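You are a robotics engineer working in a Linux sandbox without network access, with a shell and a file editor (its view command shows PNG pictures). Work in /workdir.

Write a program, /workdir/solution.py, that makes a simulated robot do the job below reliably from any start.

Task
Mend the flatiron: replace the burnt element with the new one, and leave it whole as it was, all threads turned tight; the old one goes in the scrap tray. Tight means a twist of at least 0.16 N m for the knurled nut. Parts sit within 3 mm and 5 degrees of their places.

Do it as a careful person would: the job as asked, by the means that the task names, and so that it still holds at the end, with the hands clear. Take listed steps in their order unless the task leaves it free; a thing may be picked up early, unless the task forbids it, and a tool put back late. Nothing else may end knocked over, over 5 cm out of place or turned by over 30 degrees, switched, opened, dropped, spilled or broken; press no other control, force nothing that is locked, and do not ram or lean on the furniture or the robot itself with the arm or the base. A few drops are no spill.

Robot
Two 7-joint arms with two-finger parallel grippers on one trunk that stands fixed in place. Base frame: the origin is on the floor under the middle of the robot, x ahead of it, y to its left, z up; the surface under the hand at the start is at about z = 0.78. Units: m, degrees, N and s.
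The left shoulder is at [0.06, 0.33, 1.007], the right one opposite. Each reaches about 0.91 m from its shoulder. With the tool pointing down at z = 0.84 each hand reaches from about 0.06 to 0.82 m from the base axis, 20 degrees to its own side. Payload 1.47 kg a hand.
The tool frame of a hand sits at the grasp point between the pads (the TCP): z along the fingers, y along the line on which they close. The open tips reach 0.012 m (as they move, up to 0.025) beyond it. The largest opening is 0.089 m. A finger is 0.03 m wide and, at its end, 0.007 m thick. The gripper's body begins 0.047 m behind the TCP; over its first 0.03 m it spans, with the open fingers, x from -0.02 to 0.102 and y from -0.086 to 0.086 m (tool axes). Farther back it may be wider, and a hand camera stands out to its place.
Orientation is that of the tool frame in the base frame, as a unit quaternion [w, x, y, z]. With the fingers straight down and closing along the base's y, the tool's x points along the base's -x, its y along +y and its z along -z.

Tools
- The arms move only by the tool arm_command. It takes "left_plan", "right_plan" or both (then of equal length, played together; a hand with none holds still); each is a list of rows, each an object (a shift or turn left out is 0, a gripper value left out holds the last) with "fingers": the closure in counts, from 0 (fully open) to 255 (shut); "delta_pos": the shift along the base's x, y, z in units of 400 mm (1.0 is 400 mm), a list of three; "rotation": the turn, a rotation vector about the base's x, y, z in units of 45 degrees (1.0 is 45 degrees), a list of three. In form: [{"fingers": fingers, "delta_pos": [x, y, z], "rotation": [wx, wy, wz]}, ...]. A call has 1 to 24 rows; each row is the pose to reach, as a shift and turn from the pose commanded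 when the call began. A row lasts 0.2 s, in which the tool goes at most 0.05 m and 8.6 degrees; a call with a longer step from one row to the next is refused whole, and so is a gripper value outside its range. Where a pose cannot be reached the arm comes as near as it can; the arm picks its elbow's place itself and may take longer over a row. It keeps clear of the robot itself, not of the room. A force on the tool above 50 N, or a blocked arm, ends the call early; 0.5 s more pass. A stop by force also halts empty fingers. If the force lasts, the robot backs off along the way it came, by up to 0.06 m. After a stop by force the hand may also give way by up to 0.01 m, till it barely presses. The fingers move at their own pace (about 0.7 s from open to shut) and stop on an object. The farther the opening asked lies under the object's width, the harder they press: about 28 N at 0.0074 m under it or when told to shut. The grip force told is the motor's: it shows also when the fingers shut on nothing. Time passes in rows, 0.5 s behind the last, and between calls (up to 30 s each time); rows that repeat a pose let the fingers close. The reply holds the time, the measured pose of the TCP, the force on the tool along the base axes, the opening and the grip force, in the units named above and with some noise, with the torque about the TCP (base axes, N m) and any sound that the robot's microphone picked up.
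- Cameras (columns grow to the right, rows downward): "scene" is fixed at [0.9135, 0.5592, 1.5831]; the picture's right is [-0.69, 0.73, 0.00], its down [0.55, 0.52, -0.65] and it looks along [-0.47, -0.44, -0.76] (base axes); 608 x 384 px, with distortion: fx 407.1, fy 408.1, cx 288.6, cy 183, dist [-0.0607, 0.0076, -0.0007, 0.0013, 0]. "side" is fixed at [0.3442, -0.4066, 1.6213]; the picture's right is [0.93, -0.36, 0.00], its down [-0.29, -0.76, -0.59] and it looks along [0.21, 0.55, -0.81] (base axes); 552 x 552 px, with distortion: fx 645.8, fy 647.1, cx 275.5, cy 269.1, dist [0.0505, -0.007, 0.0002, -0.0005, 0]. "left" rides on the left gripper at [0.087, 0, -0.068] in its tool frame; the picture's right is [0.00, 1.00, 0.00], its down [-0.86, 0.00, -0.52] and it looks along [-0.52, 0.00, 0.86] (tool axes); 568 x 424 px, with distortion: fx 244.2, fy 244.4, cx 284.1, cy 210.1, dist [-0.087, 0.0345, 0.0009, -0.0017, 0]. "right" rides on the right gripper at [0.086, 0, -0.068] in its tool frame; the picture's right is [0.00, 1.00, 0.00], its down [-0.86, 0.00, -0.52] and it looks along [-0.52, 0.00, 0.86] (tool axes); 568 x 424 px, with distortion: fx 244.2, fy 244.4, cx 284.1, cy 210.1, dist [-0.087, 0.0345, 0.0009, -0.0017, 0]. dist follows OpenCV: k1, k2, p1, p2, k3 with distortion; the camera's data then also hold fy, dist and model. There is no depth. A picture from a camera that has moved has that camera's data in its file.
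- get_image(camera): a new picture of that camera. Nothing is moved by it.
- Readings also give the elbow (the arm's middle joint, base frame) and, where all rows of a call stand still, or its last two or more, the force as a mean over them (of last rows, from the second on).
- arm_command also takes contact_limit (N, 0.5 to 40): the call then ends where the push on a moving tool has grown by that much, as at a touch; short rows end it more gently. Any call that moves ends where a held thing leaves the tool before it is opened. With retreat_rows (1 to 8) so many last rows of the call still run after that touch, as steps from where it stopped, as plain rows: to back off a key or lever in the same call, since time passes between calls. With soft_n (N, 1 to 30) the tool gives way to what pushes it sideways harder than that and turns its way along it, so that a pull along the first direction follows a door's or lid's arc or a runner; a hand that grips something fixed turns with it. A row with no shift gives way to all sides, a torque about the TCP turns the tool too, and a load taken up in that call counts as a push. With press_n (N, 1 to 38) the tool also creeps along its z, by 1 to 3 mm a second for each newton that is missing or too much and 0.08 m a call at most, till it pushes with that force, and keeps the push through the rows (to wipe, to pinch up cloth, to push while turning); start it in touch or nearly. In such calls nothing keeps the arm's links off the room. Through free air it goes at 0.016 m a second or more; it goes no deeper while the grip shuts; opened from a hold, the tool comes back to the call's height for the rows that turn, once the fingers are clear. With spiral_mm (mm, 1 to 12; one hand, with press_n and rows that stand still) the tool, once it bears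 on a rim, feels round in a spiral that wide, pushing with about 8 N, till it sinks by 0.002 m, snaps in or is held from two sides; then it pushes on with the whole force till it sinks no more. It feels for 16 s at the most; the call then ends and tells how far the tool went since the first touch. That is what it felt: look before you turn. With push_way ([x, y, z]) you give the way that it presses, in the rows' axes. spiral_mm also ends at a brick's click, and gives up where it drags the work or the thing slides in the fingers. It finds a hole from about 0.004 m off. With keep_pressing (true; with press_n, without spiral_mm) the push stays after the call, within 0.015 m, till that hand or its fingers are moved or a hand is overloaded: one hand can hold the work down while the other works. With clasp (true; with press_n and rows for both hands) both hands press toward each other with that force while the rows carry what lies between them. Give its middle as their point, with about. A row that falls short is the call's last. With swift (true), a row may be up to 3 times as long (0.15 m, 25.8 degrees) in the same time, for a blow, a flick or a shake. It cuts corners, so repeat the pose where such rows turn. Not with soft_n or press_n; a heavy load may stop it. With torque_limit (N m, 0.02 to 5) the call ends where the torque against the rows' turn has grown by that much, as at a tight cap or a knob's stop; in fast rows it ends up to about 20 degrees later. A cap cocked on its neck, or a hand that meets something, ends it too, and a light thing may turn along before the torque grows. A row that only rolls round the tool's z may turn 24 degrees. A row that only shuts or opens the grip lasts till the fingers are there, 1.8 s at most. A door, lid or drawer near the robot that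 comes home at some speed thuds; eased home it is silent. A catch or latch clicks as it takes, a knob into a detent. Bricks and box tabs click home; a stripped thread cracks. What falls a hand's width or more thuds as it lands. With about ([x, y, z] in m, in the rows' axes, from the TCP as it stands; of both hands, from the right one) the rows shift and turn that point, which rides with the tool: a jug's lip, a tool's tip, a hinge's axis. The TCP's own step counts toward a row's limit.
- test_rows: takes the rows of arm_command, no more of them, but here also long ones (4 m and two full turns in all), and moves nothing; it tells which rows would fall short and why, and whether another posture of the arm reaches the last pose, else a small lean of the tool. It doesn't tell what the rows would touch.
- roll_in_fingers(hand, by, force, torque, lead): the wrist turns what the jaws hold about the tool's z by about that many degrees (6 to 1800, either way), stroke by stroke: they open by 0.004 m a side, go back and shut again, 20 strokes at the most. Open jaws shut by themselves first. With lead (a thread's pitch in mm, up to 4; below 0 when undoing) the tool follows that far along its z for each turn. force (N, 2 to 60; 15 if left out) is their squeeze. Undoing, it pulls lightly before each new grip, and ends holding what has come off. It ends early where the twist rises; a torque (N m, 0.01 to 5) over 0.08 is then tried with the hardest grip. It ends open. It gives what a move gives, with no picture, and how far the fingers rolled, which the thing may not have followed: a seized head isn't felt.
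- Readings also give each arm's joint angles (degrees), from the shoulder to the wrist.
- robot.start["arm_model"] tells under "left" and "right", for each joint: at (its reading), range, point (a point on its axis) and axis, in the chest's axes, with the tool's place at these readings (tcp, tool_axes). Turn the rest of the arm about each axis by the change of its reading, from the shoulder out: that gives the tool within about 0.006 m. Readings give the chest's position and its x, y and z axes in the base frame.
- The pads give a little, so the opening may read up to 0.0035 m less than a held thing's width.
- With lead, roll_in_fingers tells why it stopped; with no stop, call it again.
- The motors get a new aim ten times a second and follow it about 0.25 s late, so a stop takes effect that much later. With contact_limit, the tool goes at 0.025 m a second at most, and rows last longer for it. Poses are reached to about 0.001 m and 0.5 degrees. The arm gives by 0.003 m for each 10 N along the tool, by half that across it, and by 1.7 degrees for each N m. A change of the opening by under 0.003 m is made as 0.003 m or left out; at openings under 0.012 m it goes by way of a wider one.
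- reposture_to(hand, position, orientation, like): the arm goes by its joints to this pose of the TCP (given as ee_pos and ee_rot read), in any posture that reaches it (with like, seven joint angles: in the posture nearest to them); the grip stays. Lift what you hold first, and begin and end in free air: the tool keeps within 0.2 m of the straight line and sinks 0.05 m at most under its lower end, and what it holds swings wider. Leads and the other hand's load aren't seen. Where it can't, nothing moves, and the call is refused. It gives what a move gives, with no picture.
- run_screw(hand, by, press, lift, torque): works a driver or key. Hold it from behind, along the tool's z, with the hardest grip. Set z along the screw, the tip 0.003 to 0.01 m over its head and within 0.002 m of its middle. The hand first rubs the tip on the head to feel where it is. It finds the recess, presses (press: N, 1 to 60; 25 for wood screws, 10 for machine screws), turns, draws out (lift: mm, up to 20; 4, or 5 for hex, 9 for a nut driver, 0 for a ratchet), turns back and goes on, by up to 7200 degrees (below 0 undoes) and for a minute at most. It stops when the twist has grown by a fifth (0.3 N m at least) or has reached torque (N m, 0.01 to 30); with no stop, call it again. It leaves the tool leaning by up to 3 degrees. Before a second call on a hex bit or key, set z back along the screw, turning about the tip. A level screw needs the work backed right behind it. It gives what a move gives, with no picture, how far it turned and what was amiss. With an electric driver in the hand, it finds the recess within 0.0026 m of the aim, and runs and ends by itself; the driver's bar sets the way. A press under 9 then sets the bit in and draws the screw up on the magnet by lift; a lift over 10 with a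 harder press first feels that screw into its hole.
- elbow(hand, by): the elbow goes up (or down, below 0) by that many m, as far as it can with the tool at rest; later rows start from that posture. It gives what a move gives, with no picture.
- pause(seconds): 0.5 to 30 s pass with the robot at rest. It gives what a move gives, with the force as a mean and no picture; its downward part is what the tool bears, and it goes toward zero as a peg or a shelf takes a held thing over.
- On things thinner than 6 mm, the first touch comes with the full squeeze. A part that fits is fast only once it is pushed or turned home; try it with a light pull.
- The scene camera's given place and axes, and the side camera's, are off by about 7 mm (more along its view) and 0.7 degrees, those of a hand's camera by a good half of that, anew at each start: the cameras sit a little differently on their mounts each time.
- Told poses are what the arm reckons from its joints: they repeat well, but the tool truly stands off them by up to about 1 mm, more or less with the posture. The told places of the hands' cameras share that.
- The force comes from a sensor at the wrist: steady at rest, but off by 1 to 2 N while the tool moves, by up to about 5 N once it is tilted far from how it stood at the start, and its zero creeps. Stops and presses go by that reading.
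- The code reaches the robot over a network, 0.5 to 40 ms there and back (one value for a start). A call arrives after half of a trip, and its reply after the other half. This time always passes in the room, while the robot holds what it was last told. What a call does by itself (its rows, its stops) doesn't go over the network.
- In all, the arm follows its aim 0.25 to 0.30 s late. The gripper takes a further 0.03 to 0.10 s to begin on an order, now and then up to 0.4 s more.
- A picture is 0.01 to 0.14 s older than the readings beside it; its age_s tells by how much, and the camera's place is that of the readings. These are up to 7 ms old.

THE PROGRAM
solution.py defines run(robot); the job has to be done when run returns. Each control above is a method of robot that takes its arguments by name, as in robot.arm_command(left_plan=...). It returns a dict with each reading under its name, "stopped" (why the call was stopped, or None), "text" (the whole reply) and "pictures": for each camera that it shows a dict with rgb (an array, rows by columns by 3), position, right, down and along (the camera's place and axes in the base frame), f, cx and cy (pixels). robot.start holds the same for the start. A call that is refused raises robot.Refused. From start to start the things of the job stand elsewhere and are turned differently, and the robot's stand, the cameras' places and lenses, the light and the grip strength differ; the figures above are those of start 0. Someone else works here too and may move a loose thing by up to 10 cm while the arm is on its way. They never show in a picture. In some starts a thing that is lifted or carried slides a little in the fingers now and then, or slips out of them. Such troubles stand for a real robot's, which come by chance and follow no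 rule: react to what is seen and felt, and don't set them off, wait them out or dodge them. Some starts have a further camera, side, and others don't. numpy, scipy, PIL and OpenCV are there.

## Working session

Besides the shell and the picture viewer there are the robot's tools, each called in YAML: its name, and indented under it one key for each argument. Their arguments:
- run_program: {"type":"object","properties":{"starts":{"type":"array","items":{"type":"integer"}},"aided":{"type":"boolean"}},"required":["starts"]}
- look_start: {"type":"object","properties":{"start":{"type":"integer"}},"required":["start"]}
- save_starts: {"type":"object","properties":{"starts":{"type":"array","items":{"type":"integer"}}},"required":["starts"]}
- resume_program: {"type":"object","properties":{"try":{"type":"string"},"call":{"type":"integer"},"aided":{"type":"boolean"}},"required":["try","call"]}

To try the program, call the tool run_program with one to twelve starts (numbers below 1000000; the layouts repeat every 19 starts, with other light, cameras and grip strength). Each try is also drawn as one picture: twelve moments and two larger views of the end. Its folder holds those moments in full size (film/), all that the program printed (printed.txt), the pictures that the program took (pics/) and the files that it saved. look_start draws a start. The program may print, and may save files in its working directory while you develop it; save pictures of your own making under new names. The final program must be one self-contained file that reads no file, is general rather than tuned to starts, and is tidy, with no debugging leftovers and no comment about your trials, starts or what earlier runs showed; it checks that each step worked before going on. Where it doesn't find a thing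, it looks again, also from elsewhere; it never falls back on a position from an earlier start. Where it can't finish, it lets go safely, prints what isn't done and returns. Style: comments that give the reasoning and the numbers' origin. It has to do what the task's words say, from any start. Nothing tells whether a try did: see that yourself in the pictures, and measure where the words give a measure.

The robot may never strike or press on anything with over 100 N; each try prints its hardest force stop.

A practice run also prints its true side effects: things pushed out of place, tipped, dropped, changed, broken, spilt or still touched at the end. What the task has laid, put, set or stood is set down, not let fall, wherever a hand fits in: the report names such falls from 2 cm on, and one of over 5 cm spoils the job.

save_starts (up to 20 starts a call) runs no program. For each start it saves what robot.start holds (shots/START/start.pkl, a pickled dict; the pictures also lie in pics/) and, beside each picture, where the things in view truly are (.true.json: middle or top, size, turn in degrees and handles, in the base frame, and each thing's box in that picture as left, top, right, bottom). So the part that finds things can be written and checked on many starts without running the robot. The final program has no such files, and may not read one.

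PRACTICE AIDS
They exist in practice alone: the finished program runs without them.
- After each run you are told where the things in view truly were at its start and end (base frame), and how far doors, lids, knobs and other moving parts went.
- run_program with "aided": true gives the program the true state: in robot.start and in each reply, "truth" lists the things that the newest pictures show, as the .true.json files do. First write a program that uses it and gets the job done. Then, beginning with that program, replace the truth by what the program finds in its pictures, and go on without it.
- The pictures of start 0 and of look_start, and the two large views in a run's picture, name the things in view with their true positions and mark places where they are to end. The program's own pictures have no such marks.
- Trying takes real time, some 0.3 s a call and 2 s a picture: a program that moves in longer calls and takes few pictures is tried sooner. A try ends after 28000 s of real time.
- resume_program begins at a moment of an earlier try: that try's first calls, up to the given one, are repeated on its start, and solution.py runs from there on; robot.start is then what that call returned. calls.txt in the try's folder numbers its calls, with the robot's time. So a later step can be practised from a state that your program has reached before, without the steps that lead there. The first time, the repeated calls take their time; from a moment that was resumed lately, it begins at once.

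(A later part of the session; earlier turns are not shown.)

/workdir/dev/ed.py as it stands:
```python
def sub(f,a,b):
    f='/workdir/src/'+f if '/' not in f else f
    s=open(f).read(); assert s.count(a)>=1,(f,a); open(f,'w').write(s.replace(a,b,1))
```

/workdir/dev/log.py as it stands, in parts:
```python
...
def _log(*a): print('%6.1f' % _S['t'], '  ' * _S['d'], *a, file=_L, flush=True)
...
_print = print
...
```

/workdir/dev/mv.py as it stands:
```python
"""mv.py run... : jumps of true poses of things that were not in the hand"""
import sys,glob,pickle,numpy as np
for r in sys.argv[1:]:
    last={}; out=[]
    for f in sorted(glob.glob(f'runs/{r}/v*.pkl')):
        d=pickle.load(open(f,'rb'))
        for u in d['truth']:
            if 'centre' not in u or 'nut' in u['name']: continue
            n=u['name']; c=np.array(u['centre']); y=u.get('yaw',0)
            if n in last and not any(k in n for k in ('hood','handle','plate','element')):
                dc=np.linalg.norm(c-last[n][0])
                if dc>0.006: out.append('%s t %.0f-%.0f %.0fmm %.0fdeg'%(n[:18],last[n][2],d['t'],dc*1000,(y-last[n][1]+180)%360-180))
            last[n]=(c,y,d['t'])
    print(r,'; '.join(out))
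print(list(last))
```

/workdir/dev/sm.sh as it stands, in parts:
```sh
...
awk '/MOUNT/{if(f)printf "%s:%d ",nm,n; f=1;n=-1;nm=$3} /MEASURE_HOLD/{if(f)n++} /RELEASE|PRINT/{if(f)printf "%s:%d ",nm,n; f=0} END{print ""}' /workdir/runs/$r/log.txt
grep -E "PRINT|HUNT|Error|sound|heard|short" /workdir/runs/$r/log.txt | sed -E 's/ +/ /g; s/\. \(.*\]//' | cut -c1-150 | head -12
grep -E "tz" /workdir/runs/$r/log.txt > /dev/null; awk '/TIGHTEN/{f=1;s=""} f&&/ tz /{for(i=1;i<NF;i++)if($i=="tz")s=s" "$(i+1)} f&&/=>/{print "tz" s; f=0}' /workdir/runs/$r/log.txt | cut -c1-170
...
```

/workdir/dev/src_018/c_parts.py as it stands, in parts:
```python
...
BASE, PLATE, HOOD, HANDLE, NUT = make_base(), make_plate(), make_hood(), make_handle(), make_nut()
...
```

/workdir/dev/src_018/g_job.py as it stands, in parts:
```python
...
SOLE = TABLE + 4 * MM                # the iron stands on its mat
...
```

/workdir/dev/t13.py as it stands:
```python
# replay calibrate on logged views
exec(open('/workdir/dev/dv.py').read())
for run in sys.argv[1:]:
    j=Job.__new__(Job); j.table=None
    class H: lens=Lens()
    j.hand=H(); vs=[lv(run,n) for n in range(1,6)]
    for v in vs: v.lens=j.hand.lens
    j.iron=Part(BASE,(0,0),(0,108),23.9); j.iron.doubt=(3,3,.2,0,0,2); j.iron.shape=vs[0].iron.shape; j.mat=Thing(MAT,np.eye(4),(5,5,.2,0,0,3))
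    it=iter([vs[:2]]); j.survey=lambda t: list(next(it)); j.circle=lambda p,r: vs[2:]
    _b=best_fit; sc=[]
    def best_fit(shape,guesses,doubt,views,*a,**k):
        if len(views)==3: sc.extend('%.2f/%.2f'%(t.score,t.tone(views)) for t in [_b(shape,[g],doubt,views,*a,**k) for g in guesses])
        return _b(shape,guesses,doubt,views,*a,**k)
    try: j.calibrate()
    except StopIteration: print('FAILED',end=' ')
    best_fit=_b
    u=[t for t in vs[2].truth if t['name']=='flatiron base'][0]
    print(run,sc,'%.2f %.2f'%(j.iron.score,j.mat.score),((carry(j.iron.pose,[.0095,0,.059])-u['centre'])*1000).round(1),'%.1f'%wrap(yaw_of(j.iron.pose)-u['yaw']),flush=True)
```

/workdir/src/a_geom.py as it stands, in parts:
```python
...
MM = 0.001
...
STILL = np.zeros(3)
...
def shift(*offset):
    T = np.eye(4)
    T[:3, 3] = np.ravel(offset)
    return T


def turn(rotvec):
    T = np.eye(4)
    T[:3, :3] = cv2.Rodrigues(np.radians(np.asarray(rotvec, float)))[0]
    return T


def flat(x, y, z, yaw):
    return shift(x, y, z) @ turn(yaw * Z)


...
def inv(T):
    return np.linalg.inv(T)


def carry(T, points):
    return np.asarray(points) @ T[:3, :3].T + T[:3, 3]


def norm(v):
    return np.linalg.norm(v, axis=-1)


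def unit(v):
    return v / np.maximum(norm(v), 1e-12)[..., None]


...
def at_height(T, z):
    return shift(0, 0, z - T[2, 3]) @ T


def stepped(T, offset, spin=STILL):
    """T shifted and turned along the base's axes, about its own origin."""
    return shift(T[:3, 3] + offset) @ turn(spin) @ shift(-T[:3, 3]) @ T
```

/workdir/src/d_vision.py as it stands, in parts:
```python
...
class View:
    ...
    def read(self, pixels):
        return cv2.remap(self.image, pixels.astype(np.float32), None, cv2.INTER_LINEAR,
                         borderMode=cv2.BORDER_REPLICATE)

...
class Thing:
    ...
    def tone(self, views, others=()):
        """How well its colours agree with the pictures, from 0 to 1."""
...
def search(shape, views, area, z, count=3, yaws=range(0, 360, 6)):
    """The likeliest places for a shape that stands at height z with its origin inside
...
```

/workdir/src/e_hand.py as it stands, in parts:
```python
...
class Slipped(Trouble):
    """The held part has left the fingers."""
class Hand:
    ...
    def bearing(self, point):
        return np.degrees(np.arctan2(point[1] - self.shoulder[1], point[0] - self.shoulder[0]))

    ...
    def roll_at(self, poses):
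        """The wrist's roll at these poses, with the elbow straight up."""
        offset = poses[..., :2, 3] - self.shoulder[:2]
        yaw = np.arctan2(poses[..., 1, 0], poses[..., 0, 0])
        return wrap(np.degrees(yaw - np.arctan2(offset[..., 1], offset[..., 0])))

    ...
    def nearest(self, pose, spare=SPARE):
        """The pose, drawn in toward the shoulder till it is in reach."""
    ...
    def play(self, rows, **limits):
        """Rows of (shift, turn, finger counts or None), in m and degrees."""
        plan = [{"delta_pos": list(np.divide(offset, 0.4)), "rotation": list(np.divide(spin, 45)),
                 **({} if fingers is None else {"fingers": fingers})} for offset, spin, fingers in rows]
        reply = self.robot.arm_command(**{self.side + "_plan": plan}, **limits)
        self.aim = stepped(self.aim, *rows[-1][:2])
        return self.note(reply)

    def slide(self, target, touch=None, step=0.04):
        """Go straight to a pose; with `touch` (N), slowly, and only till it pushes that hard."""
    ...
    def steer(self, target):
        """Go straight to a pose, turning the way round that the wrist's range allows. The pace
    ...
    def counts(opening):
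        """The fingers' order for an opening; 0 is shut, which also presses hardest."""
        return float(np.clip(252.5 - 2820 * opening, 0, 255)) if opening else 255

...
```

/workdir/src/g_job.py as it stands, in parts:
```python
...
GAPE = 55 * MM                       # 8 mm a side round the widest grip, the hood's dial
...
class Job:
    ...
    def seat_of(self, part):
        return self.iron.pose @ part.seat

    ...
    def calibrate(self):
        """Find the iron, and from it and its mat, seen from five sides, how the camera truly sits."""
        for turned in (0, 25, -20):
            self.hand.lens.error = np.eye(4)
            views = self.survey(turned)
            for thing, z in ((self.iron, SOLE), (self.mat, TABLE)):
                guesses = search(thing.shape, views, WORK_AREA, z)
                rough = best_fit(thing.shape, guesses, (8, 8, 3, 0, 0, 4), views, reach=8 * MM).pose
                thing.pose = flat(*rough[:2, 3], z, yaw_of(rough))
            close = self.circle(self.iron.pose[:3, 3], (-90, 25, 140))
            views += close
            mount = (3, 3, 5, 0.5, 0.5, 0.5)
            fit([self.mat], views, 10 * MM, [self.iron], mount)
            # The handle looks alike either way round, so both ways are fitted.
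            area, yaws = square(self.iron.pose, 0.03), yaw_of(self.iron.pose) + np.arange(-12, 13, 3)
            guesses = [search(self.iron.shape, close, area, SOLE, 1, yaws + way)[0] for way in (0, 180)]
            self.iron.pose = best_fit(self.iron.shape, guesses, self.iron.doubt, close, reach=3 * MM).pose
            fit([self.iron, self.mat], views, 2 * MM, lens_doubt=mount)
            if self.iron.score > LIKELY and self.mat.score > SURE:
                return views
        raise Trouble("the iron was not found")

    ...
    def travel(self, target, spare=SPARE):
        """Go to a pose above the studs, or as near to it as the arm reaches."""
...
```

```bash
cd /workdir; cat > /tmp/e3.py <<'P'
exec(open('/workdir/dev/ed.py').read())
sub('g_job.py','''            # The handle looks alike either way round, so both ways are fitted.
''','''            # The iron looks much alike either way round, so both ways are fitted to the end.
''')
sub('g_job.py','''            guesses = [search(self.iron.shape, close, area, SOLE, 1, yaws + way)[0] for way in (0, 180)]
            self.iron.pose = best_fit(self.iron.shape, guesses, self.iron.doubt, close, reach=3 * MM).pose
''','''            ways = [best_fit(self.iron.shape, search(self.iron.shape, close, area, SOLE, 2, yaws + way),
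                             self.iron.doubt, close, reach=3 * MM) for way in (0, 180)]
            self.iron.pose = max(ways, key=lambda way: way.score).pose
''')
sub('/workdir/dev/t13.py',"if len(views)==3: sc.extend('%.2f/%.2f'%(t.score,t.tone(views)) for t in [_b(shape,[g],doubt,views,*a,**k) for g in guesses])\n        return _b(shape,guesses,doubt,views,*a,**k)","t=_b(shape,guesses,doubt,views,*a,**k); sc.append('%.2f'%t.score); return t")
P
python3 /tmp/e3.py; time python3 dev/t13.py 017_start6 018_start200 018_start207 018_start211
cat > dev/x_drop.py <<'P'


# ======== fault injection: drop parts on purpose to exercise the recovery ========
_R = {'rng': None, 'n': {}, 'plan': {}}
_pick0, _lift0 = Job.pick, Job.lift
def _let_go(job, rows=()):
    h = job.hand; h.empty = -np.inf
    try: h.play([(o, STILL, h.counts(GAPE)) for o in rows] or [(STILL, STILL, h.counts(GAPE))] * 2)
    except Slipped: pass
    raise Slipped('INJECTED')
def _put_down(job, part, pose, pitch=0, roll=0, above=0.01):
    h = job.hand
    _lift0(job, part.carry_height); t = pose @ part.usual
    t = h.nearest(t @ shift(0, 0, -0.02) @ turn(roll * X) @ turn(pitch * Y) @ shift(0, 0, 0.02))
    job.travel(at_height(t, part.carry_height)); h.slide(stepped(t, above * Z), touch=4); _let_go(job)
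def scenario(job, part, kind):
    rng, h, I = _R['rng'], job.hand, job.iron.pose
    _log('SCENARIO', kind, part.shape.name); _print('SCENARIO', kind, part.shape.name)
    if kind == 'lift':
        room = part.carry_height - h.aim[2, 3]; up = rng.uniform(0.015, max(room, 0.02))
        _lift0(job, h.aim[2, 3] + up); _let_go(job, [0.005 * Z, 0.01 * Z, 0.015 * Z])
    if kind == 'carry':
        _lift0(job, part.carry_height)
        other = part.spot if norm((h.aim - I)[:2, 3]) < 0.09 and part.spot is not None else job.seat_of(part)
        d = (other @ part.usual - h.aim)[:3, 3] * [1, 1, 0]; f = rng.uniform(0.1, 0.9)
        t = stepped(h.aim, d * f) @ turn(rng.uniform(-1, 1) * (20 if part.shape is NUT else 4) * Y)
        h.steer(h.nearest(t)); w = unit(d) * 0.015; _let_go(job, [w, 2 * w, 3 * w])
    side = np.sign(carry(inv(I), h.shoulder)[1]); out = lambda p: flat(*p, h.bearing(p))
    if kind == 'heel': _put_down(job, part, I @ flat(-0.106, rng.uniform(-.02, .02), 0, 180), 10, 0, 0.02)
    if kind == 'side': _put_down(job, part, I @ flat(rng.uniform(-.05, .0), side * 0.069, 0, side * 90 + (0 if abs(h.roll_at(I @ flat(0, side * .069, 0, side * 90))) < 160 else 25 * side)), 0, 0, 0.025)
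    if kind == 'hood': _put_down(job, part, I @ flat(rng.uniform(-.035, -.025), side * 0.034, 0.034, -side * 90), -35, 0, 0.012)
    if kind == 'rim': _put_down(job, part, out(part.spot[:3, 3]) @ turn(rng.uniform(-40, 40) * Z), -68, 0, 0.03)
    if kind == 'topple': _put_down(job, part, part.spot, 0, rng.choice([-28, 28]), 0.012)
    if kind == 'tray': _put_down(job, part, out(carry(job.tray.pose, [rng.uniform(-.08, .08), rng.uniform(-.04, .04), .004])), 0, 0, 0.03)
def pick(self, part):
    if _R['rng'] is None:
        _R['rng'] = np.random.default_rng(int(self.robot.start['pictures']['left']['rgb'].sum())); _R['plan'] = make_plan(self, _R['rng'])
    todo = _R['plan'].get((part, self.burnt in self.stack or part is self.burnt))
    if todo:
        def lift(job, height):
            Job.lift = _lift0
            if part.grip is not part.usual or (todo[0] in ('heel', 'side', 'hood', 'rim', 'topple', 'tray') and False): return _lift0(job, height)
            scenario(job, part, todo.pop(0))
        Job.lift = lift
    try: _pick0(self, part)
    finally: Job.lift = _lift0
Job.pick = pick
P
cat > dev/x_d1.py <<'P'
def make_plan(job, rng):
    k = list(rng.permutation(['heel', 'side', 'hood', 'rim', 'carry', 'carry', 'lift', 'rim']))
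    return {(job.nuts[0], True): k[:2], (job.nuts[1], True): k[2:4], (job.handle, True): ['topple']}
_steps = Job.steps
Job.steps = lambda self: _steps(self)[:4]
P
./build.sh dev dev/x_drop.py dev/x_d1.py
```

```text
017_start6 ['0.61', '0.76', '0.51', '0.42'] 0.54 0.87 [-0.4  0.2  0.1] -0.3
018_start200 ['0.49', '0.68', '0.40', '0.34'] 0.43 0.83 [0.1 0.5 0.1] 0.0
018_start207 ['0.55', '0.63', '0.43', '0.36'] 0.49 0.84 [0.4 1.1 0.2] 0.4
018_start211 ['0.56', '0.67', '0.48', '0.41'] 0.51 0.84 [-0.3 -0.2  0.1] 0.2
1648 lines
real	1m15.110s
user	1m28.095s
sys	0m3.655s
```

run_program:
  starts: [0,1,3,4,7,8,9,11,12,13,14,16]
  aided: true

```text
start 0: the program ran to its end; ended at 1906 s after 607 calls; force stops 0; side effects: none; picture: runs/019_start0/film.png
truly, at the start (base frame, m): flatiron base middle [0.539, 0.17, 0.843], turned -91.0 degrees; new element middle [0.489, 0.404, 0.8], turned 176.0 degrees; chrome hood middle [0.539, 0.17, 0.812], turned -91.0 degrees; red flatiron handle middle [0.54, 0.189, 0.853], turned -91.0 degrees; knurled nut middle [0.54, 0.23, 0.894], turned -91.0 degrees; knurled nut middle [0.538, 0.13, 0.894], turned -91.0 degrees; scrap top [0.537, -0.113, 0.784], turned -91.0 degrees; element rest middle [0.553, 0.438, 0.788], turned -65.0 degrees; scrap tray middle [0.537, -0.113, 0.791], turned -91.0 degrees; grey silicone mat middle [0.539, 0.17, 0.782], turned -91.0 degrees
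truly, at the end (base frame, m): flatiron base middle [0.509, 0.108, 0.843], turned 29.0 degrees; new element middle [0.489, 0.404, 0.8], turned 176.0 degrees; chrome hood middle [0.51, 0.109, 0.812], turned 30.0 degrees; red flatiron handle middle [0.411, 0.073, 0.816], turned -69.0 degrees; knurled nut middle [0.414, -0.082, 0.786], turned -98.0 degrees; knurled nut middle [0.474, 0.329, 0.786], turned -86.0 degrees; scrap top [0.543, -0.089, 0.784], turned -92.0 degrees; element rest middle [0.553, 0.438, 0.788], turned -65.0 degrees; grey silicone mat middle [0.539, 0.171, 0.782], turned -91.0 degrees
SCENARIO carry nut
nut: INJECTED
SCENARIO lift nut
nut: INJECTED
SCENARIO heel nut
nut: INJECTED
SCENARIO topple handle
handle: INJECTED
handle: the handle could not be made out
handle: the handle could not be made out
handle: the fingers did not get round it
handle: the fingers did not get round it
handle: the fingers did not get round it
handle: the fingers did not get round it
handle: the handle was not found
handle: the fingers did not get round it
handle: the handle was not found
Stopped: the handle could not be put in its place. Not done: taking off the handle.
end t 1905.6 pictures 140

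start 1: the program ran to its end; ended at 455 s after 236 calls; force stops 0; side effects: none; picture: runs/019_start1/film.png
truly, at the start (base frame, m): flatiron base middle [0.667, 0.179, 0.843], turned -81.0 degrees; new element middle [0.609, 0.426, 0.801], turned 139.0 degrees; chrome hood middle [0.667, 0.179, 0.812], turned -81.0 degrees; red flatiron handle middle [0.664, 0.198, 0.853], turned -81.0 degrees; knurled nut middle [0.657, 0.238, 0.894], turned -81.0 degrees; knurled nut middle [0.674, 0.139, 0.894], turned -81.0 degrees; scrap top [0.628, -0.1, 0.784], turned -80.0 degrees; scrap tray middle [0.628, -0.1, 0.791], turned -80.0 degrees
truly, at the end (base frame, m): flatiron base middle [0.667, 0.179, 0.843], turned -81.0 degrees; new element middle [0.608, 0.427, 0.801], turned 137.0 degrees; chrome hood middle [0.667, 0.179, 0.812], turned -81.0 degrees; red flatiron handle middle [0.664, 0.198, 0.853], turned -81.0 degrees; knurled nut middle [0.682, 0.355, 0.792], turned 40.0 degrees; knurled nut middle [0.674, 0.139, 0.894], turned -81.0 degrees; scrap top [0.628, -0.1, 0.784], turned -80.0 degrees; element rest middle [0.666, 0.492, 0.788], turned -87.0 degrees
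SCENARIO carry nut
nut: INJECTED
nut: the fingers did not get round it
nut: the fingers did not get round it
nut: the fingers did not get round it
nut: the fingers did not get round it
nut: the fingers did not get round it
nut: the fingers did not get round it
nut: the fingers did not get round it
nut: the fingers did not get round it
nut: the fingers did not get round it
Stopped: the nut could not be put in its place. Not done: taking off the nut, taking off the nut, taking off the handle.
end t 454.9 pictures 45

start 3: the program ran to its end; ended at 647 s after 219 calls; force stops 0; side effects: none; picture: runs/019_start3/film.png
truly, at the start (base frame, m): flatiron base middle [0.607, 0.152, 0.843], turned -104.0 degrees; new element middle [0.554, 0.41, 0.798], turned 114.0 degrees; chrome hood middle [0.607, 0.152, 0.812], turned -104.0 degrees; red flatiron handle middle [0.612, 0.171, 0.853], turned -104.0 degrees; knurled nut middle [0.621, 0.21, 0.894], turned -104.0 degrees; knurled nut middle [0.598, 0.113, 0.894], turned -104.0 degrees; scrap top [0.538, -0.157, 0.784], turned -98.0 degrees; scrap tray middle [0.538, -0.157, 0.791], turned -98.0 degrees; grey silicone mat middle [0.607, 0.152, 0.782], turned -104.0 degrees; element rest middle [0.621, 0.443, 0.788], turned -73.0 degrees
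truly, at the end (base frame, m): flatiron base middle [0.681, 0.197, 0.843], turned -12.0 degrees; new element middle [0.554, 0.41, 0.798], turned 114.0 degrees; chrome hood middle [0.681, 0.197, 0.812], turned -12.0 degrees; red flatiron handle middle [0.663, 0.201, 0.853], turned -12.0 degrees; knurled nut middle [0.46, 0.54, 0.792], turned -125.0 degrees; knurled nut middle [0.721, 0.189, 0.894], turned -12.0 degrees; scrap top [0.538, -0.157, 0.784], turned -98.0 degrees; element rest middle [0.621, 0.443, 0.788], turned -73.0 degrees; grey silicone mat middle [0.607, 0.152, 0.782], turned -103.0 degrees
truly, parts that move: large fibre router front antenna turns from 4 (shut) to 95 (open) degrees: 4.4 at the start, 4.4 to 4.4 on the way, 4.4 at the end; bit case lid turns from 0 (shut) to 165 (open) degrees: -0 at the start, -0 to -0 on the way, -0 at the end
SCENARIO lift nut
nut: INJECTED
SCENARIO carry nut
nut: INJECTED
nut: the fingers did not get round it
nut: the fingers did not get round it
nut: no free spot was found for it
nut: no free spot was found for it
nut: there is no room on the table for the parts
nut: there is no room on the table for the parts
nut: there is no room on the table for the parts
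nut: there is no room on the table for the parts
Stopped: the nut could not be put in its place. Not done: taking off the nut, taking off the nut, taking off the handle.
end t 647.3 pictures 32

start 4: the program ran to its end; ended at 504 s after 259 calls; force stops 0; side effects: none; picture: runs/019_start4/film.png
truly, at the start (base frame, m): flatiron base middle [0.624, 0.218, 0.843], turned -89.0 degrees; new element middle [0.584, 0.477, 0.802], turned 145.0 degrees; chrome hood middle [0.624, 0.218, 0.812], turned -89.0 degrees; red flatiron handle middle [0.624, 0.237, 0.853], turned -89.0 degrees; knurled nut middle [0.623, 0.278, 0.894], turned -89.0 degrees; knurled nut middle [0.624, 0.178, 0.894], turned -89.0 degrees; scrap top [0.636, -0.054, 0.784], turned -98.0 degrees; scrap tray middle [0.636, -0.054, 0.791], turned -98.0 degrees
truly, at the end (base frame, m): flatiron base middle [0.624, 0.218, 0.843], turned -89.0 degrees; new element middle [0.584, 0.477, 0.802], turned 145.0 degrees; chrome hood middle [0.624, 0.218, 0.812], turned -89.0 degrees; red flatiron handle middle [0.624, 0.237, 0.853], turned -89.0 degrees; knurled nut middle [0.568, 0.07, 0.792], turned 112.0 degrees; knurled nut middle [0.624, 0.178, 0.894], turned -89.0 degrees; scrap top [0.634, -0.066, 0.784], turned -95.0 degrees; element rest middle [0.619, 0.487, 0.788], turned -75.0 degrees; grey silicone mat middle [0.624, 0.218, 0.782], turned -89.0 degrees
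truly, parts that move: large fibre router front antenna turns from 4 (shut) to 95 (open) degrees: 4.4 at the start, 4.4 to 4.4 on the way, 4.4 at the end
SCENARIO rim nut
nut: INJECTED
nut: the fingers did not get round it
nut: the fingers did not get round it
nut: the fingers did not get round it
nut: the fingers did not get round it
nut: the fingers did not get round it
nut: the fingers did not get round it
nut: the fingers did not get round it
nut: the fingers did not get round it
nut: the fingers did not get round it
Stopped: the nut could not be put in its place. Not done: taking off the nut, taking off the nut, taking off the handle.
end t 504.2 pictures 49

start 7: the program ran to its end; ended at 851 s after 458 calls; force stops 0; side effects: di nut0 on the floor; picture: runs/019_start7/film.png
truly, at the start (base frame, m): flatiron base middle [0.611, 0.102, 0.843], turned -74.0 degrees; new element middle [0.651, 0.438, 0.8], turned 149.0 degrees; chrome hood middle [0.611, 0.102, 0.812], turned -74.0 degrees; red flatiron handle middle [0.606, 0.12, 0.853], turned -74.0 degrees; knurled nut middle [0.595, 0.159, 0.894], turned -74.0 degrees; knurled nut middle [0.623, 0.063, 0.894], turned -74.0 degrees; scrap top [0.641, -0.238, 0.784], turned -85.0 degrees; grey silicone mat middle [0.611, 0.102, 0.782], turned -74.0 degrees; scrap tray middle [0.641, -0.238, 0.791], turned -85.0 degrees
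truly, at the end (base frame, m): flatiron base middle [0.611, 0.103, 0.843], turned -74.0 degrees; new element middle [0.651, 0.438, 0.8], turned 149.0 degrees; chrome hood middle [0.611, 0.103, 0.812], turned -74.0 degrees; red flatiron handle middle [0.606, 0.121, 0.853], turned -74.0 degrees; knurled nut middle [0.217, 0.055, 0.006], turned -176.0 degrees; knurled nut middle [0.622, 0.064, 0.894], turned -74.0 degrees; scrap top [0.641, -0.238, 0.784], turned -85.0 degrees; element rest middle [0.7, 0.416, 0.788], turned -90.0 degrees
SCENARIO rim nut
nut: INJECTED
SCENARIO rim nut
nut: INJECTED
nut: the fingers did not get round it
nut: the nut could not be made out
nut: the nut could not be made out
nut: the fingers did not get round it
nut: the nut could not be made out
nut: the fingers did not get round it
nut: the fingers did not get round it
nut: the fingers did not get round it
Stopped: the nut could not be put in its place. Not done: taking off the nut, taking off the nut, taking off the handle.
end t 851.1 pictures 116

start 8: the program ran to its end; ended at 458 s after 241 calls; force stops 0; side effects: none; picture: runs/019_start8/film.png
truly, at the start (base frame, m): flatiron base middle [0.641, 0.2, 0.843], turned -99.0 degrees; new element middle [0.615, 0.516, 0.804], turned 161.0 degrees; chrome hood middle [0.641, 0.2, 0.812], turned -99.0 degrees; red flatiron handle middle [0.644, 0.219, 0.853], turned -99.0 degrees; knurled nut middle [0.65, 0.259, 0.894], turned -99.0 degrees; knurled nut middle [0.635, 0.16, 0.894], turned -99.0 degrees; scrap top [0.603, -0.07, 0.784], turned -89.0 degrees; grey silicone mat middle [0.641, 0.2, 0.782], turned -99.0 degrees; scrap tray middle [0.603, -0.07, 0.791], turned -89.0 degrees; element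 rest middle [0.665, 0.488, 0.788], turned -73.0 degrees
truly, at the end (base frame, m): flatiron base middle [0.641, 0.2, 0.843], turned -99.0 degrees; new element middle [0.615, 0.517, 0.804], turned 161.0 degrees; chrome hood middle [0.641, 0.2, 0.812], turned -99.0 degrees; red flatiron handle middle [0.644, 0.219, 0.853], turned -99.0 degrees; knurled nut middle [0.693, 0.339, 0.792], turned 27.0 degrees; knurled nut middle [0.635, 0.16, 0.894], turned -99.0 degrees; scrap top [0.603, -0.07, 0.784], turned -89.0 degrees; grey silicone mat middle [0.641, 0.2, 0.782], turned -99.0 degrees; element rest middle [0.665, 0.488, 0.788], turned -73.0 degrees
SCENARIO rim nut
nut: INJECTED
nut: the fingers did not get round it
nut: the fingers did not get round it
nut: the fingers did not get round it
nut: the fingers did not get round it
nut: the fingers did not get round it
nut: the fingers did not get round it
nut: the fingers did not get round it
nut: the fingers did not get round it
nut: the fingers did not get round it
Stopped: the nut could not be put in its place. Not done: taking off the nut, taking off the nut, taking off the handle.
end t 457.7 pictures 45

start 9: the program ran to its end; ended at 516 s after 229 calls; force stops 0; side effects: none; picture: runs/019_start9/film.png
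truly, at the start (base frame, m): flatiron base middle [0.586, 0.191, 0.843], turned -70.0 degrees; new element middle [0.592, 0.486, 0.805], turned -62.0 degrees; chrome hood middle [0.586, 0.191, 0.812], turned -70.0 degrees; red flatiron handle middle [0.58, 0.209, 0.853], turned -70.0 degrees; knurled nut middle [0.566, 0.247, 0.894], turned -70.0 degrees; knurled nut middle [0.6, 0.153, 0.894], turned -70.0 degrees; scrap top [0.547, -0.097, 0.784], turned -88.0 degrees; grey silicone mat middle [0.586, 0.191, 0.782], turned -70.0 degrees; element rest middle [0.633, 0.482, 0.788], turned -95.0 degrees; scrap tray middle [0.547, -0.097, 0.791], turned -88.0 degrees
truly, at the end (base frame, m): flatiron base middle [0.586, 0.192, 0.843], turned -70.0 degrees; new element middle [0.592, 0.486, 0.805], turned -62.0 degrees; chrome hood middle [0.586, 0.192, 0.812], turned -70.0 degrees; red flatiron handle middle [0.657, 0.299, 0.815], turned 110.0 degrees; knurled nut middle [0.653, 0.045, 0.786], turned -91.0 degrees; knurled nut middle [0.473, 0.556, 0.786], turned 158.0 degrees; scrap top [0.547, -0.097, 0.784], turned -88.0 degrees; grey silicone mat middle [0.586, 0.191, 0.782], turned -70.0 degrees; element rest middle [0.633, 0.482, 0.788], turned -95.0 degrees
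truly, parts that move: large fibre router front antenna turns from 4 (shut) to 95 (open) degrees: 4.4 at the start, 4.4 to 4.4 on the way, 4.4 at the end; bit case lid turns from 0 (shut) to 165 (open) degrees: -0 at the start, -0 to -0 on the way, -0 at the end
SCENARIO carry nut
nut: INJECTED
SCENARIO hood nut
nut: INJECTED
SCENARIO topple handle
handle: INJECTED
The flatiron is mended, and the burnt element is in the scrap tray.
end t 516.0 pictures 37

start 11: the program ran to its end; ended at 682 s after 333 calls; force stops 0; side effects: none; picture: runs/019_start11/film.png
truly, at the start (base frame, m): flatiron base middle [0.523, 0.102, 0.843], turned -93.0 degrees; new element middle [0.619, 0.405, 0.802], turned -171.0 degrees; chrome hood middle [0.523, 0.102, 0.812], turned -93.0 degrees; red flatiron handle middle [0.525, 0.121, 0.853], turned -93.0 degrees; knurled nut middle [0.527, 0.161, 0.894], turned -93.0 degrees; knurled nut middle [0.521, 0.062, 0.894], turned -93.0 degrees; scrap top [0.59, -0.216, 0.784], turned -80.0 degrees; grey silicone mat middle [0.523, 0.102, 0.782], turned -93.0 degrees; scrap tray middle [0.59, -0.216, 0.791], turned -80.0 degrees
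truly, at the end (base frame, m): flatiron base middle [0.523, 0.103, 0.843], turned -93.0 degrees; new element middle [0.619, 0.405, 0.802], turned -171.0 degrees; chrome hood middle [0.523, 0.103, 0.812], turned -93.0 degrees; red flatiron handle middle [0.525, 0.122, 0.853], turned -93.0 degrees; knurled nut middle [0.497, -0.053, 0.786], turned 97.0 degrees; knurled nut middle [0.555, -0.043, 0.792], turned -76.0 degrees; scrap top [0.59, -0.216, 0.784], turned -80.0 degrees; element rest middle [0.628, 0.362, 0.788], turned -80.0 degrees; grey silicone mat middle [0.524, 0.102, 0.782], turned -93.0 degrees
SCENARIO carry nut
nut: INJECTED
SCENARIO rim nut
nut: INJECTED
nut: the fingers did not get round it
nut: the fingers did not get round it
nut: the fingers did not get round it
nut: the fingers did not get round it
nut: the fingers did not get round it
nut: the fingers did not get round it
nut: the fingers did not get round it
nut: the fingers did not get round it
nut: the fingers did not get round it
Stopped: the nut could not be put in its place. Not done: taking off the nut, taking off the handle.
end t 682.0 pictures 58

start 12: the program ran to its end; ended at 485 s after 208 calls; force stops 0; side effects: none; picture: runs/019_start12/film.png
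truly, at the start (base frame, m): flatiron base middle [0.584, 0.15, 0.843], turned -97.0 degrees; new element middle [0.602, 0.522, 0.804], turned 59.0 degrees; chrome hood middle [0.584, 0.15, 0.812], turned -97.0 degrees; red flatiron handle middle [0.587, 0.169, 0.853], turned -97.0 degrees; knurled nut middle [0.592, 0.209, 0.894], turned -97.0 degrees; knurled nut middle [0.579, 0.11, 0.894], turned -97.0 degrees; scrap top [0.578, -0.128, 0.784], turned -90.0 degrees; scrap tray middle [0.578, -0.128, 0.791], turned -90.0 degrees; grey silicone mat middle [0.584, 0.15, 0.782], turned -97.0 degrees
truly, at the end (base frame, m): flatiron base middle [0.584, 0.151, 0.843], turned -97.0 degrees; new element middle [0.602, 0.522, 0.804], turned 59.0 degrees; chrome hood middle [0.585, 0.151, 0.812], turned -97.0 degrees; red flatiron handle middle [0.475, -0.105, 0.815], turned 90.0 degrees; knurled nut middle [0.466, 0.016, 0.786], turned -129.0 degrees; knurled nut middle [0.608, 0.31, 0.786], turned -99.0 degrees; scrap top [0.578, -0.128, 0.784], turned -90.0 degrees; element rest middle [0.619, 0.449, 0.788], turned -98.0 degrees; grey silicone mat middle [0.584, 0.15, 0.782], turned -97.0 degrees
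SCENARIO carry nut
nut: INJECTED
SCENARIO side nut
nut: INJECTED
SCENARIO topple handle
handle: INJECTED
The flatiron is mended, and the burnt element is in the scrap tray.
end t 484.9 pictures 29

start 13: the program ran to its end; ended at 681 s after 323 calls; force stops 0; side effects: none; picture: runs/019_start13/film.png
truly, at the start (base frame, m): flatiron base middle [0.59, 0.087, 0.843], turned -96.0 degrees; new element middle [0.565, 0.359, 0.802], turned 103.0 degrees; chrome hood middle [0.59, 0.087, 0.812], turned -96.0 degrees; red flatiron handle middle [0.592, 0.106, 0.853], turned -96.0 degrees; knurled nut middle [0.596, 0.146, 0.894], turned -96.0 degrees; knurled nut middle [0.586, 0.047, 0.894], turned -96.0 degrees; scrap top [0.572, -0.211, 0.784], turned -76.0 degrees; scrap tray middle [0.572, -0.211, 0.791], turned -76.0 degrees; grey silicone mat middle [0.59, 0.087, 0.782], turned -96.0 degrees
truly, at the end (base frame, m): flatiron base middle [0.59, 0.087, 0.843], turned -95.0 degrees; new element middle [0.564, 0.359, 0.802], turned 102.0 degrees; chrome hood middle [0.59, 0.086, 0.812], turned -96.0 degrees; red flatiron handle middle [0.592, 0.105, 0.853], turned -95.0 degrees; knurled nut middle [0.472, -0.082, 0.786], turned 115.0 degrees; knurled nut middle [0.583, 0.197, 0.796], turned -173.0 degrees; scrap top [0.572, -0.211, 0.784], turned -76.0 degrees; element rest middle [0.619, 0.357, 0.788], turned -80.0 degrees
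SCENARIO side nut
nut: INJECTED
SCENARIO rim nut
nut: INJECTED
nut: the fingers did not get round it
nut: the fingers did not get round it
nut: the fingers did not get round it
nut: the fingers did not get round it
nut: the fingers did not get round it
nut: the fingers did not get round it
nut: the fingers did not get round it
nut: the fingers did not get round it
nut: the fingers did not get round it
Stopped: the nut could not be put in its place. Not done: taking off the nut, taking off the handle.
end t 681.2 pictures 59

start 14: the program ran to its end; ended at 442 s after 200 calls; force stops 0; side effects: none; picture: runs/019_start14/film.png
truly, at the start (base frame, m): flatiron base middle [0.572, 0.194, 0.843], turned -93.0 degrees; new element middle [0.567, 0.517, 0.798], turned -154.0 degrees; chrome hood middle [0.572, 0.194, 0.812], turned -93.0 degrees; red flatiron handle middle [0.573, 0.213, 0.853], turned -93.0 degrees; knurled nut middle [0.575, 0.253, 0.894], turned -93.0 degrees; knurled nut middle [0.57, 0.153, 0.894], turned -93.0 degrees; scrap top [0.579, -0.135, 0.784], turned -92.0 degrees; scrap tray middle [0.579, -0.135, 0.791], turned -92.0 degrees; grey silicone mat middle [0.572, 0.194, 0.782], turned -93.0 degrees
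truly, at the end (base frame, m): flatiron base middle [0.572, 0.194, 0.843], turned -93.0 degrees; new element middle [0.567, 0.517, 0.798], turned -154.0 degrees; chrome hood middle [0.572, 0.194, 0.812], turned -93.0 degrees; red flatiron handle middle [0.466, 0.205, 0.815], turned -90.0 degrees; knurled nut middle [0.54, 0.037, 0.786], turned 118.0 degrees; knurled nut middle [0.608, 0.037, 0.786], turned -148.0 degrees; scrap top [0.579, -0.135, 0.784], turned -92.0 degrees; grey silicone mat middle [0.572, 0.194, 0.782], turned -93.0 degrees; element rest middle [0.66, 0.452, 0.788], turned -89.0 degrees
truly, parts that move: large fibre router front antenna turns from 4 (shut) to 95 (open) degrees: 4.4 at the start, 4.4 to 4.4 on the way, 4.4 at the end
SCENARIO rim nut
nut: INJECTED
SCENARIO carry nut
nut: INJECTED
SCENARIO topple handle
handle: INJECTED
The flatiron is mended, and the burnt element is in the scrap tray.
end t 442.4 pictures 29

start 16: the program ran to its end; ended at 878 s after 337 calls; force stops 0; side effects: none; picture: runs/019_start16/film.png
truly, at the start (base frame, m): flatiron base middle [0.503, 0.144, 0.843], turned -97.0 degrees; new element middle [0.556, 0.356, 0.802], turned -27.0 degrees; chrome hood middle [0.503, 0.144, 0.812], turned -97.0 degrees; red flatiron handle middle [0.505, 0.163, 0.853], turned -97.0 degrees; knurled nut middle [0.51, 0.203, 0.894], turned -97.0 degrees; knurled nut middle [0.498, 0.104, 0.894], turned -97.0 degrees; scrap top [0.517, -0.143, 0.784], turned -98.0 degrees; scrap tray middle [0.517, -0.143, 0.791], turned -98.0 degrees; grey silicone mat middle [0.503, 0.144, 0.782], turned -97.0 degrees; element rest middle [0.58, 0.42, 0.788], turned -94.0 degrees
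truly, at the end (base frame, m): flatiron base middle [0.501, 0.145, 0.843], turned -97.0 degrees; new element middle [0.556, 0.356, 0.802], turned -27.0 degrees; chrome hood middle [0.502, 0.145, 0.812], turned -97.0 degrees; red flatiron handle middle [0.412, -0.072, 0.815], turned -91.0 degrees; knurled nut middle [0.6, 0.007, 0.786], turned 94.0 degrees; knurled nut middle [0.413, 0.187, 0.786], turned 43.0 degrees; scrap top [0.517, -0.143, 0.784], turned -98.0 degrees; element rest middle [0.58, 0.42, 0.788], turned -94.0 degrees; grey silicone mat middle [0.501, 0.145, 0.782], turned -97.0 degrees
truly, parts that move: large fibre router front antenna turns from 4 (shut) to 95 (open) degrees: 4.4 at the start, 4.4 to 4.4 on the way, 4.4 at the end; bit case lid turns from 0 (shut) to 165 (open) degrees: -0 at the start, -0 to -0 on the way, -0 at the end
SCENARIO heel nut
nut: INJECTED
SCENARIO side nut
nut: INJECTED
SCENARIO topple handle
handle: INJECTED
handle: the fingers did not get round it
handle: the fingers did not get round it
handle: the fingers did not get round it
handle: the fingers did not get round it
handle: the fingers did not get round it
The flatiron is mended, and the burnt element is in the scrap tray.
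end t 877.5 pictures 55
```

```bash
cd /workdir; for s in 1 8 4; do echo == $s; grep -E "SCENARIO|FIT nut|GRIP|PRINT|HUNT" runs/019_start$s/log.txt | sed -E 's/ +/ /g' | awk '/SCENARIO/{f=1} f' | head -16 | cut -c1-170; done
```

```text
== 1
 141.1 SCENARIO carry nut
 145.3 PRINT nut: INJECTED
 145.3 HUNT nut
 161.1 FIT nut [10, 11, 12] g17 score 0.61 tone 0.38 seen 235 (686.5 350.3 793.2 | -139.9 0.2 89.4) ERR [ 0.6 -0.1 1.3] yaw 179.9 tilt 90
 161.1 GRIP 113 (3.8 6.5 29.7 | -120.0 -30.0 0.0) -> (664.6 370.5 800.0 | 89.5 48.0 -48.7)
 167.8 FIT nut [13] g1 score 0.73 tone 0.43 seen 74 (686.5 350.2 793.1 | -139.9 0.2 89.4) ERR [ 0.7 -0.2 1.2] yaw 179.9 tilt 90
 167.8 GRIP 113 (3.8 6.5 29.7 | -120.0 -30.0 0.0) -> (664.6 370.4 799.9 | 89.5 48.0 -48.8)
 177.6 PRINT nut: the fingers did not get round it
 179.7 HUNT nut
 192.6 FIT nut [14, 15, 16] g17 score 0.63 tone 0.43 seen 213 (686.5 350.2 792.9 | -139.4 0.2 89.6) ERR [ 0.6 -0.2 1. ] yaw -179.7 tilt 90
 192.6 GRIP 115 (0.0 7.5 29.7 | -90.0 -30.0 0.0) -> (667.2 372.7 800.6 | 130.2 59.6 -0.5)
 199.6 FIT nut [17] g1 score 0.78 tone 0.40 seen 75 (686.8 350.4 792.8 | -139.5 0.2 89.6) ERR [ 0.9 -0. 0.8] yaw -179.7 tilt 90
 199.6 GRIP 115 (0.0 7.5 29.7 | -90.0 -30.0 0.0) -> (667.5 372.9 800.5 | 130.2 59.6 -0.5)
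 209.2 PRINT nut: the fingers did not get round it
 211.3 HUNT nut
 226.2 FIT nut [18, 19, 20] g17 score 0.61 tone 0.41 seen 211 (678.6 359.4 793.0 | 40.6 -0.1 90.5) ERR [ 0.5 -0.2 1. ] yaw 0.7 tilt 90
== 8
 133.5 SCENARIO rim nut
 149.2 PRINT nut: INJECTED
 152.6 HUNT nut
 165.4 FIT nut [10, 11, 12] g17 score 0.61 tone 0.51 seen 233 (694.9 334.1 792.4 | 27.1 0.0 -89.4) ERR [0.2 0.4 0.4] yaw 0.2 tilt 90
 165.4 GRIP 101 (-3.8 -6.5 29.7 | 60.0 -30.0 0.0) -> (678.1 358.7 799.2 | 76.7 48.2 -48.5)
 172.5 FIT nut [13] g1 score 0.66 tone 0.58 seen 87 (694.9 333.9 793.5 | 27.1 0.0 -89.5) ERR [0.2 0.2 1.6] yaw 0.2 tilt 90
 172.5 GRIP 101 (-3.8 -6.5 29.7 | 60.0 -30.0 0.0) -> (678.1 358.5 800.3 | 76.6 48.2 -48.6)
 182.0 PRINT nut: the fingers did not get round it
 184.0 HUNT nut
 197.0 FIT nut [14, 15, 16] g17 score 0.60 tone 0.37 seen 233 (689.5 344.5 792.3 | 27.8 -0.1 88.4) ERR [0.3 0.2 0.5] yaw 0.9 tilt 90
 197.0 GRIP 139 (0.0 16.7 24.5 | -90.0 -60.0 0.0) -> (700.7 323.2 809.7 | -62.1 28.4 0.1)
 209.0 FIT nut [17] g1 score 0.67 tone 0.58 seen 89 (689.2 344.6 792.3 | 27.9 -0.1 88.5) ERR [0. 0.3 0.5] yaw 0.9 tilt 90
 209.0 GRIP 139 (0.0 16.7 24.5 | -90.0 -60.0 0.0) -> (700.5 323.3 809.6 | -62.1 28.5 0.1)
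 217.6 PRINT nut: the fingers did not get round it
 219.8 HUNT nut
 232.3 FIT nut [18, 19, 20] g17 score 0.61 tone 0.44 seen 235 (694.9 334.0 792.9 | -151.9 -0.0 89.4) ERR [0.1 0.3 1. ] yaw -178.9 tilt 90
== 4
 141.8 SCENARIO rim nut
 152.8 PRINT nut: INJECTED
 154.9 HUNT nut
 169.4 FIT nut [10, 11, 12] g16 score 0.52 tone 0.50 seen 50 (625.0 141.3 804.9 | -7.5 1.0 -1.1) ERR [ 1.1 -36.6 -83.1] yaw 81.5 tilt 0
 177.9 FIT nut [13] g1 score 0.69 tone 0.50 seen 11 (624.1 142.4 804.9 | -7.5 0.9 -1.1) ERR [ 0.2 -35.5 -83.1] yaw 81.5 tilt 0
 177.9 FIT nut [13] g4 score 0.91 tone 0.50 seen 12 (549.3 207.3 782.0 | -7.5 -0.0 0.0) ERR [ -74.7 29.3 -106. ] yaw 81.5 tilt 0
 177.9 FIT nut [13] g1 score 0.92 tone 0.50 seen 12 (549.2 207.2 784.0 | -7.5 0.0 0.0) ERR [ -74.8 29.2 -104. ] yaw 81.5 tilt 0
 177.9 HUNT nut
 191.2 FIT nut [14, 15, 16] g17 score 0.52 tone 0.64 seen 262 (571.0 66.2 785.6 | -6.7 -3.9 -19.3) ERR [ 1.8 -0.8 -2.8] yaw -68.3 tilt 57
 191.2 GRIP 9 (0.0 0.0 27.5 | 120.0 0.0 0.0) -> (570.2 75.4 811.5 | 113.7 18.6 6.4)
 199.7 FIT nut [17] g1 score 0.55 tone 0.83 seen 84 (570.7 66.7 785.5 | -6.7 -4.0 -19.3) ERR [ 1.5 -0.3 -2.9] yaw -68.3 tilt 57
 199.7 GRIP 9 (0.0 0.0 27.5 | 120.0 0.0 0.0) -> (570.0 75.9 811.3 | 113.7 18.6 6.3)
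 209.5 PRINT nut: the fingers did not get round it
 213.3 HUNT nut
 229.3 FIT nut [18, 19, 20] g17 score 0.64 tone 0.39 seen 235 (574.3 72.4 793.0 | 111.8 0.0 -89.3) ERR [0.7 0.2 1.1] yaw -0.2 tilt 90
 229.3 GRIP 127 (-0.0 -16.7 24.5 | 90.0 -60.0 0.0) -> (551.7 63.4 809.9 | -158.2 29.3 0.0)
```

```bash
cd /workdir; python3 dev/mv.py 019_start3 019_start0 019_start16 019_start4| cut -c1-200; grep -E "SCENARIO|FIT nut|GRIP|PRINT|HUNT|PLAN|=>" runs/019_start3/log.txt | sed -E 's/ +/ /g' | awk '/SCENARIO carry/{f=1} f' | head -50 | cut -c1-170
```

```text
019_start3 flatiron base t 82-184 87mm 92deg
019_start0 flatiron base t 232-332 79mm 132deg; scrap tray t 232-350 8mm -1deg; scrap tray t 1167-1190 8mm 0deg; scrap tray t 1323-1347 7mm 0deg; scrap tray t 1651-1674 8mm 0deg; scrap tray t 1813-183
019_start16 
019_start4 scrap tray t 82-161 6mm 2deg
['flatiron base', 'new element', 'chrome hood', 'red flatiron handle', 'element rest', 'grey silicone mat', 'scrap tray', 'flatiron leaflet', 'plastic cup', 'measuring jug']
 171.7 SCENARIO carry nut
 175.9 PRINT nut: INJECTED
 175.9 HUNT nut
 192.3 FIT nut [10, 11, 12] g17 score 0.64 tone 0.37 seen 252 (550.4 147.7 797.6 | -69.6 -0.0 89.8) ERR [-0.2 -0.4 1.6] yaw 179.4 tilt 90
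 192.3 GRIP 114 (1.9 7.2 29.7 | -105.0 -30.0 0.0) -> (523.3 135.6 804.9 | 176.4 56.6 -28.0)
 204.6 FIT nut [13] g1 score 0.66 tone 0.48 seen 89 (550.4 147.7 797.9 | -69.6 -0.0 89.9) ERR [-0.2 -0.3 1.9] yaw 179.4 tilt 90
 204.6 GRIP 114 (1.9 7.2 29.7 | -105.0 -30.0 0.0) -> (523.3 135.6 805.2 | 176.3 56.7 -28.1)
 216.0 PRINT nut: the fingers did not get round it
 217.5 HUNT nut
 230.0 FIT nut [14, 15, 16] g17 score 0.59 tone 0.52 seen 208 (551.7 148.5 798.4 | 111.8 -0.9 -96.8) ERR [1.2 0.3 1.7] yaw -0.2 tilt 90
 230.0 GRIP 124 (-11.8 -11.8 24.5 | 45.0 -60.0 0.0) -> (532.2 127.9 807.0 | 178.0 26.6 -52.9)
 243.3 FIT nut [17] g1 score 0.63 tone 0.50 seen 89 (551.8 148.4 797.1 | 111.8 -0.9 -96.7) ERR [1.2 0.2 0.4] yaw -0.2 tilt 90
 243.3 GRIP 124 (-11.8 -11.8 24.5 | 45.0 -60.0 0.0) -> (532.3 127.8 805.7 | 178.0 26.6 -52.8)
 253.9 PRINT nut: the fingers did not get round it
 255.4 HUNT nut
 267.4 FIT nut [18, 19, 20] g17 score 0.54 tone 0.66 seen 227 (559.6 151.1 794.6 | 109.7 -0.6 -80.1) ERR [ 9.1 3.1 -0.4] yaw -1.9 tilt 90
 267.4 GRIP 56 (1.7 -6.2 29.5 | 105.0 -15.0 -0.0) -> (532.8 143.1 805.8 | -130.3 61.3 30.6)
 279.0 FIT nut [21] g1 score 0.36 tone 0.74 seen 76 (559.7 151.3 795.4 | 109.7 -0.6 -80.1) ERR [9.1 3.3 0.4] yaw -1.8 tilt 90
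 279.0 FIT nut [21] g4 score 0.40 tone 0.67 seen 83 (548.1 146.6 782.0 | 109.1 -0.0 -0.0) ERR [ 3.1 0.6 -8. ] yaw -1.9 tilt 90
 279.0 FIT nut [21] g1 score 0.39 tone 0.67 seen 87 (547.5 146.3 784.0 | 109.1 0.0 0.0) ERR [ 2.5 0.3 -6. ] yaw -1.9 tilt 90
 279.0 GRIP 30 (1.8 6.8 27.5 | 75.0 0.0 0.0) -> (540.5 145.8 811.5 | -175.9 0.0 0.0)
 284.2 FIT nut [22] g1 score 0.37 tone 0.60 seen 82 (548.0 144.6 784.0 | 109.1 -0.0 0.0) ERR [ 3. -1.4 -6. ] yaw -1.9 tilt 90
 284.2 FIT nut [22] g1 score 0.37 tone 0.60 seen 83 (547.8 145.0 784.0 | 109.1 0.0 0.0) ERR [ 2.8 -1. -6. ] yaw -1.9 tilt 90
 284.2 FIT nut [22] g4 score 0.37 tone 0.61 seen 80 (548.6 145.3 782.0 | 109.1 -0.0 0.0) ERR [ 3.6 -0.7 -8. ] yaw -1.9 tilt 90
 284.2 FIT nut [22] g1 score 0.37 tone 0.60 seen 82 (547.9 145.2 784.0 | 109.1 0.0 0.0) ERR [ 2.9 -0.8 -6. ] yaw -1.9 tilt 90
 284.2 GRIP 30 (1.8 6.8 27.5 | 75.0 0.0 0.0) -> (540.9 144.7 811.5 | -175.9 0.0 0.0)
 301.2 PLAN
 301.2 => front 0.430 left 0.598 (480.0 97.5 780.0 | -130.0 0.0 0.0) (675.0 315.0 780.0 | -160.0 0.0 0.0) (525.0 7.5 780.0 | 170.0 0.0 0.0) (487.5 232.5 780.0 | -90.0 0.0
 308.1 FIT nut [23] g1 score 0.45 tone 0.48 seen 87 (480.2 98.1 927.8 | -130.3 2.6 -0.1) ERR [-1. 1.9 -0.2] yaw 2.7 tilt 90
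 308.1 => hold - nominal (-0.1 0.1 6.0 | -0.0 2.5 -0.0) cpu 0.7
 320.5 => False cpu 0.0
 320.5 PLAN
 320.5 => front 0.430 left 0.598 (465.0 375.0 780.0 | -100.0 0.0 0.0) (675.0 315.0 780.0 | -160.0 0.0 0.0) (525.0 7.5 780.0 | 170.0 0.0 0.0) (487.5 232.5 780.0 | -90.0 0.
 326.6 FIT nut [24] g1 score 0.44 tone 0.57 seen 74 (465.1 374.6 928.0 | -99.9 0.4 -0.3) ERR [-0.9 0.5 0. ] yaw 13.1 tilt 90
 326.6 => hold - nominal (0.3 0.6 6.2 | 0.0 0.5 -0.1) cpu 0.4
 338.7 => False cpu 0.0
 338.7 PLAN
 338.7 => front 0.430 left 0.598 (577.5 570.0 780.0 | -100.0 0.0 0.0) (675.0 315.0 780.0 | -160.0 0.0 0.0) (525.0 7.5 780.0 | 170.0 0.0 0.0) (487.5 232.5 780.0 | -90.0 0.
 344.0 FIT nut [25] g1 score 0.45 tone 0.62 seen 69 (578.1 569.5 928.1 | -99.9 0.3 -0.1) ERR [-1.9 0.5 0.1] yaw 13.1 tilt 90
 344.0 => hold - nominal (0.3 0.7 6.5 | 0.0 0.6 -0.1) cpu 0.3
 356.1 => False cpu 0.0
 356.1 PLAN
 356.1 => front 0.430 left 0.598 (667.5 570.0 780.0 | 150.0 0.0 0.0) (675.0 315.0 780.0 | -160.0 0.0 0.0) (525.0 7.5 780.0 | 170.0 0.0 0.0) (487.5 232.5 780.0 | -90.0 0.0
 362.4 FIT nut [26] g1 score 0.45 tone 0.45 seen 70 (665.8 569.4 928.4 | 150.2 1.1 -0.2) ERR [0.7 1.4 0.4] yaw 13.2 tilt 90
 362.4 => hold - nominal (0.4 0.8 6.6 | -0.0 1.4 -0.1) cpu 0.3
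 374.6 => False cpu 0.0
 374.6 PLAN
 374.6 => front 0.430 left 0.598 (660.0 -15.0 780.0 | 130.0 0.0 0.0) (675.0 315.0 780.0 | -160.0 0.0 0.0) (525.0 7.5 780.0 | 170.0 0.0 0.0) (487.5 232.5 780.0 | -90.0 0.0
 399.2 FIT nut [27] g1 score 0.48 tone 0.26 seen 67 (655.8 -13.3 928.6 | 130.1 1.5 0.1) ERR [1.7 0.8 0.6] yaw 14.1 tilt 90
 399.2 => hold - nominal (0.3 0.8 6.6 | -0.0 1.6 -0.1) cpu 0.5
```

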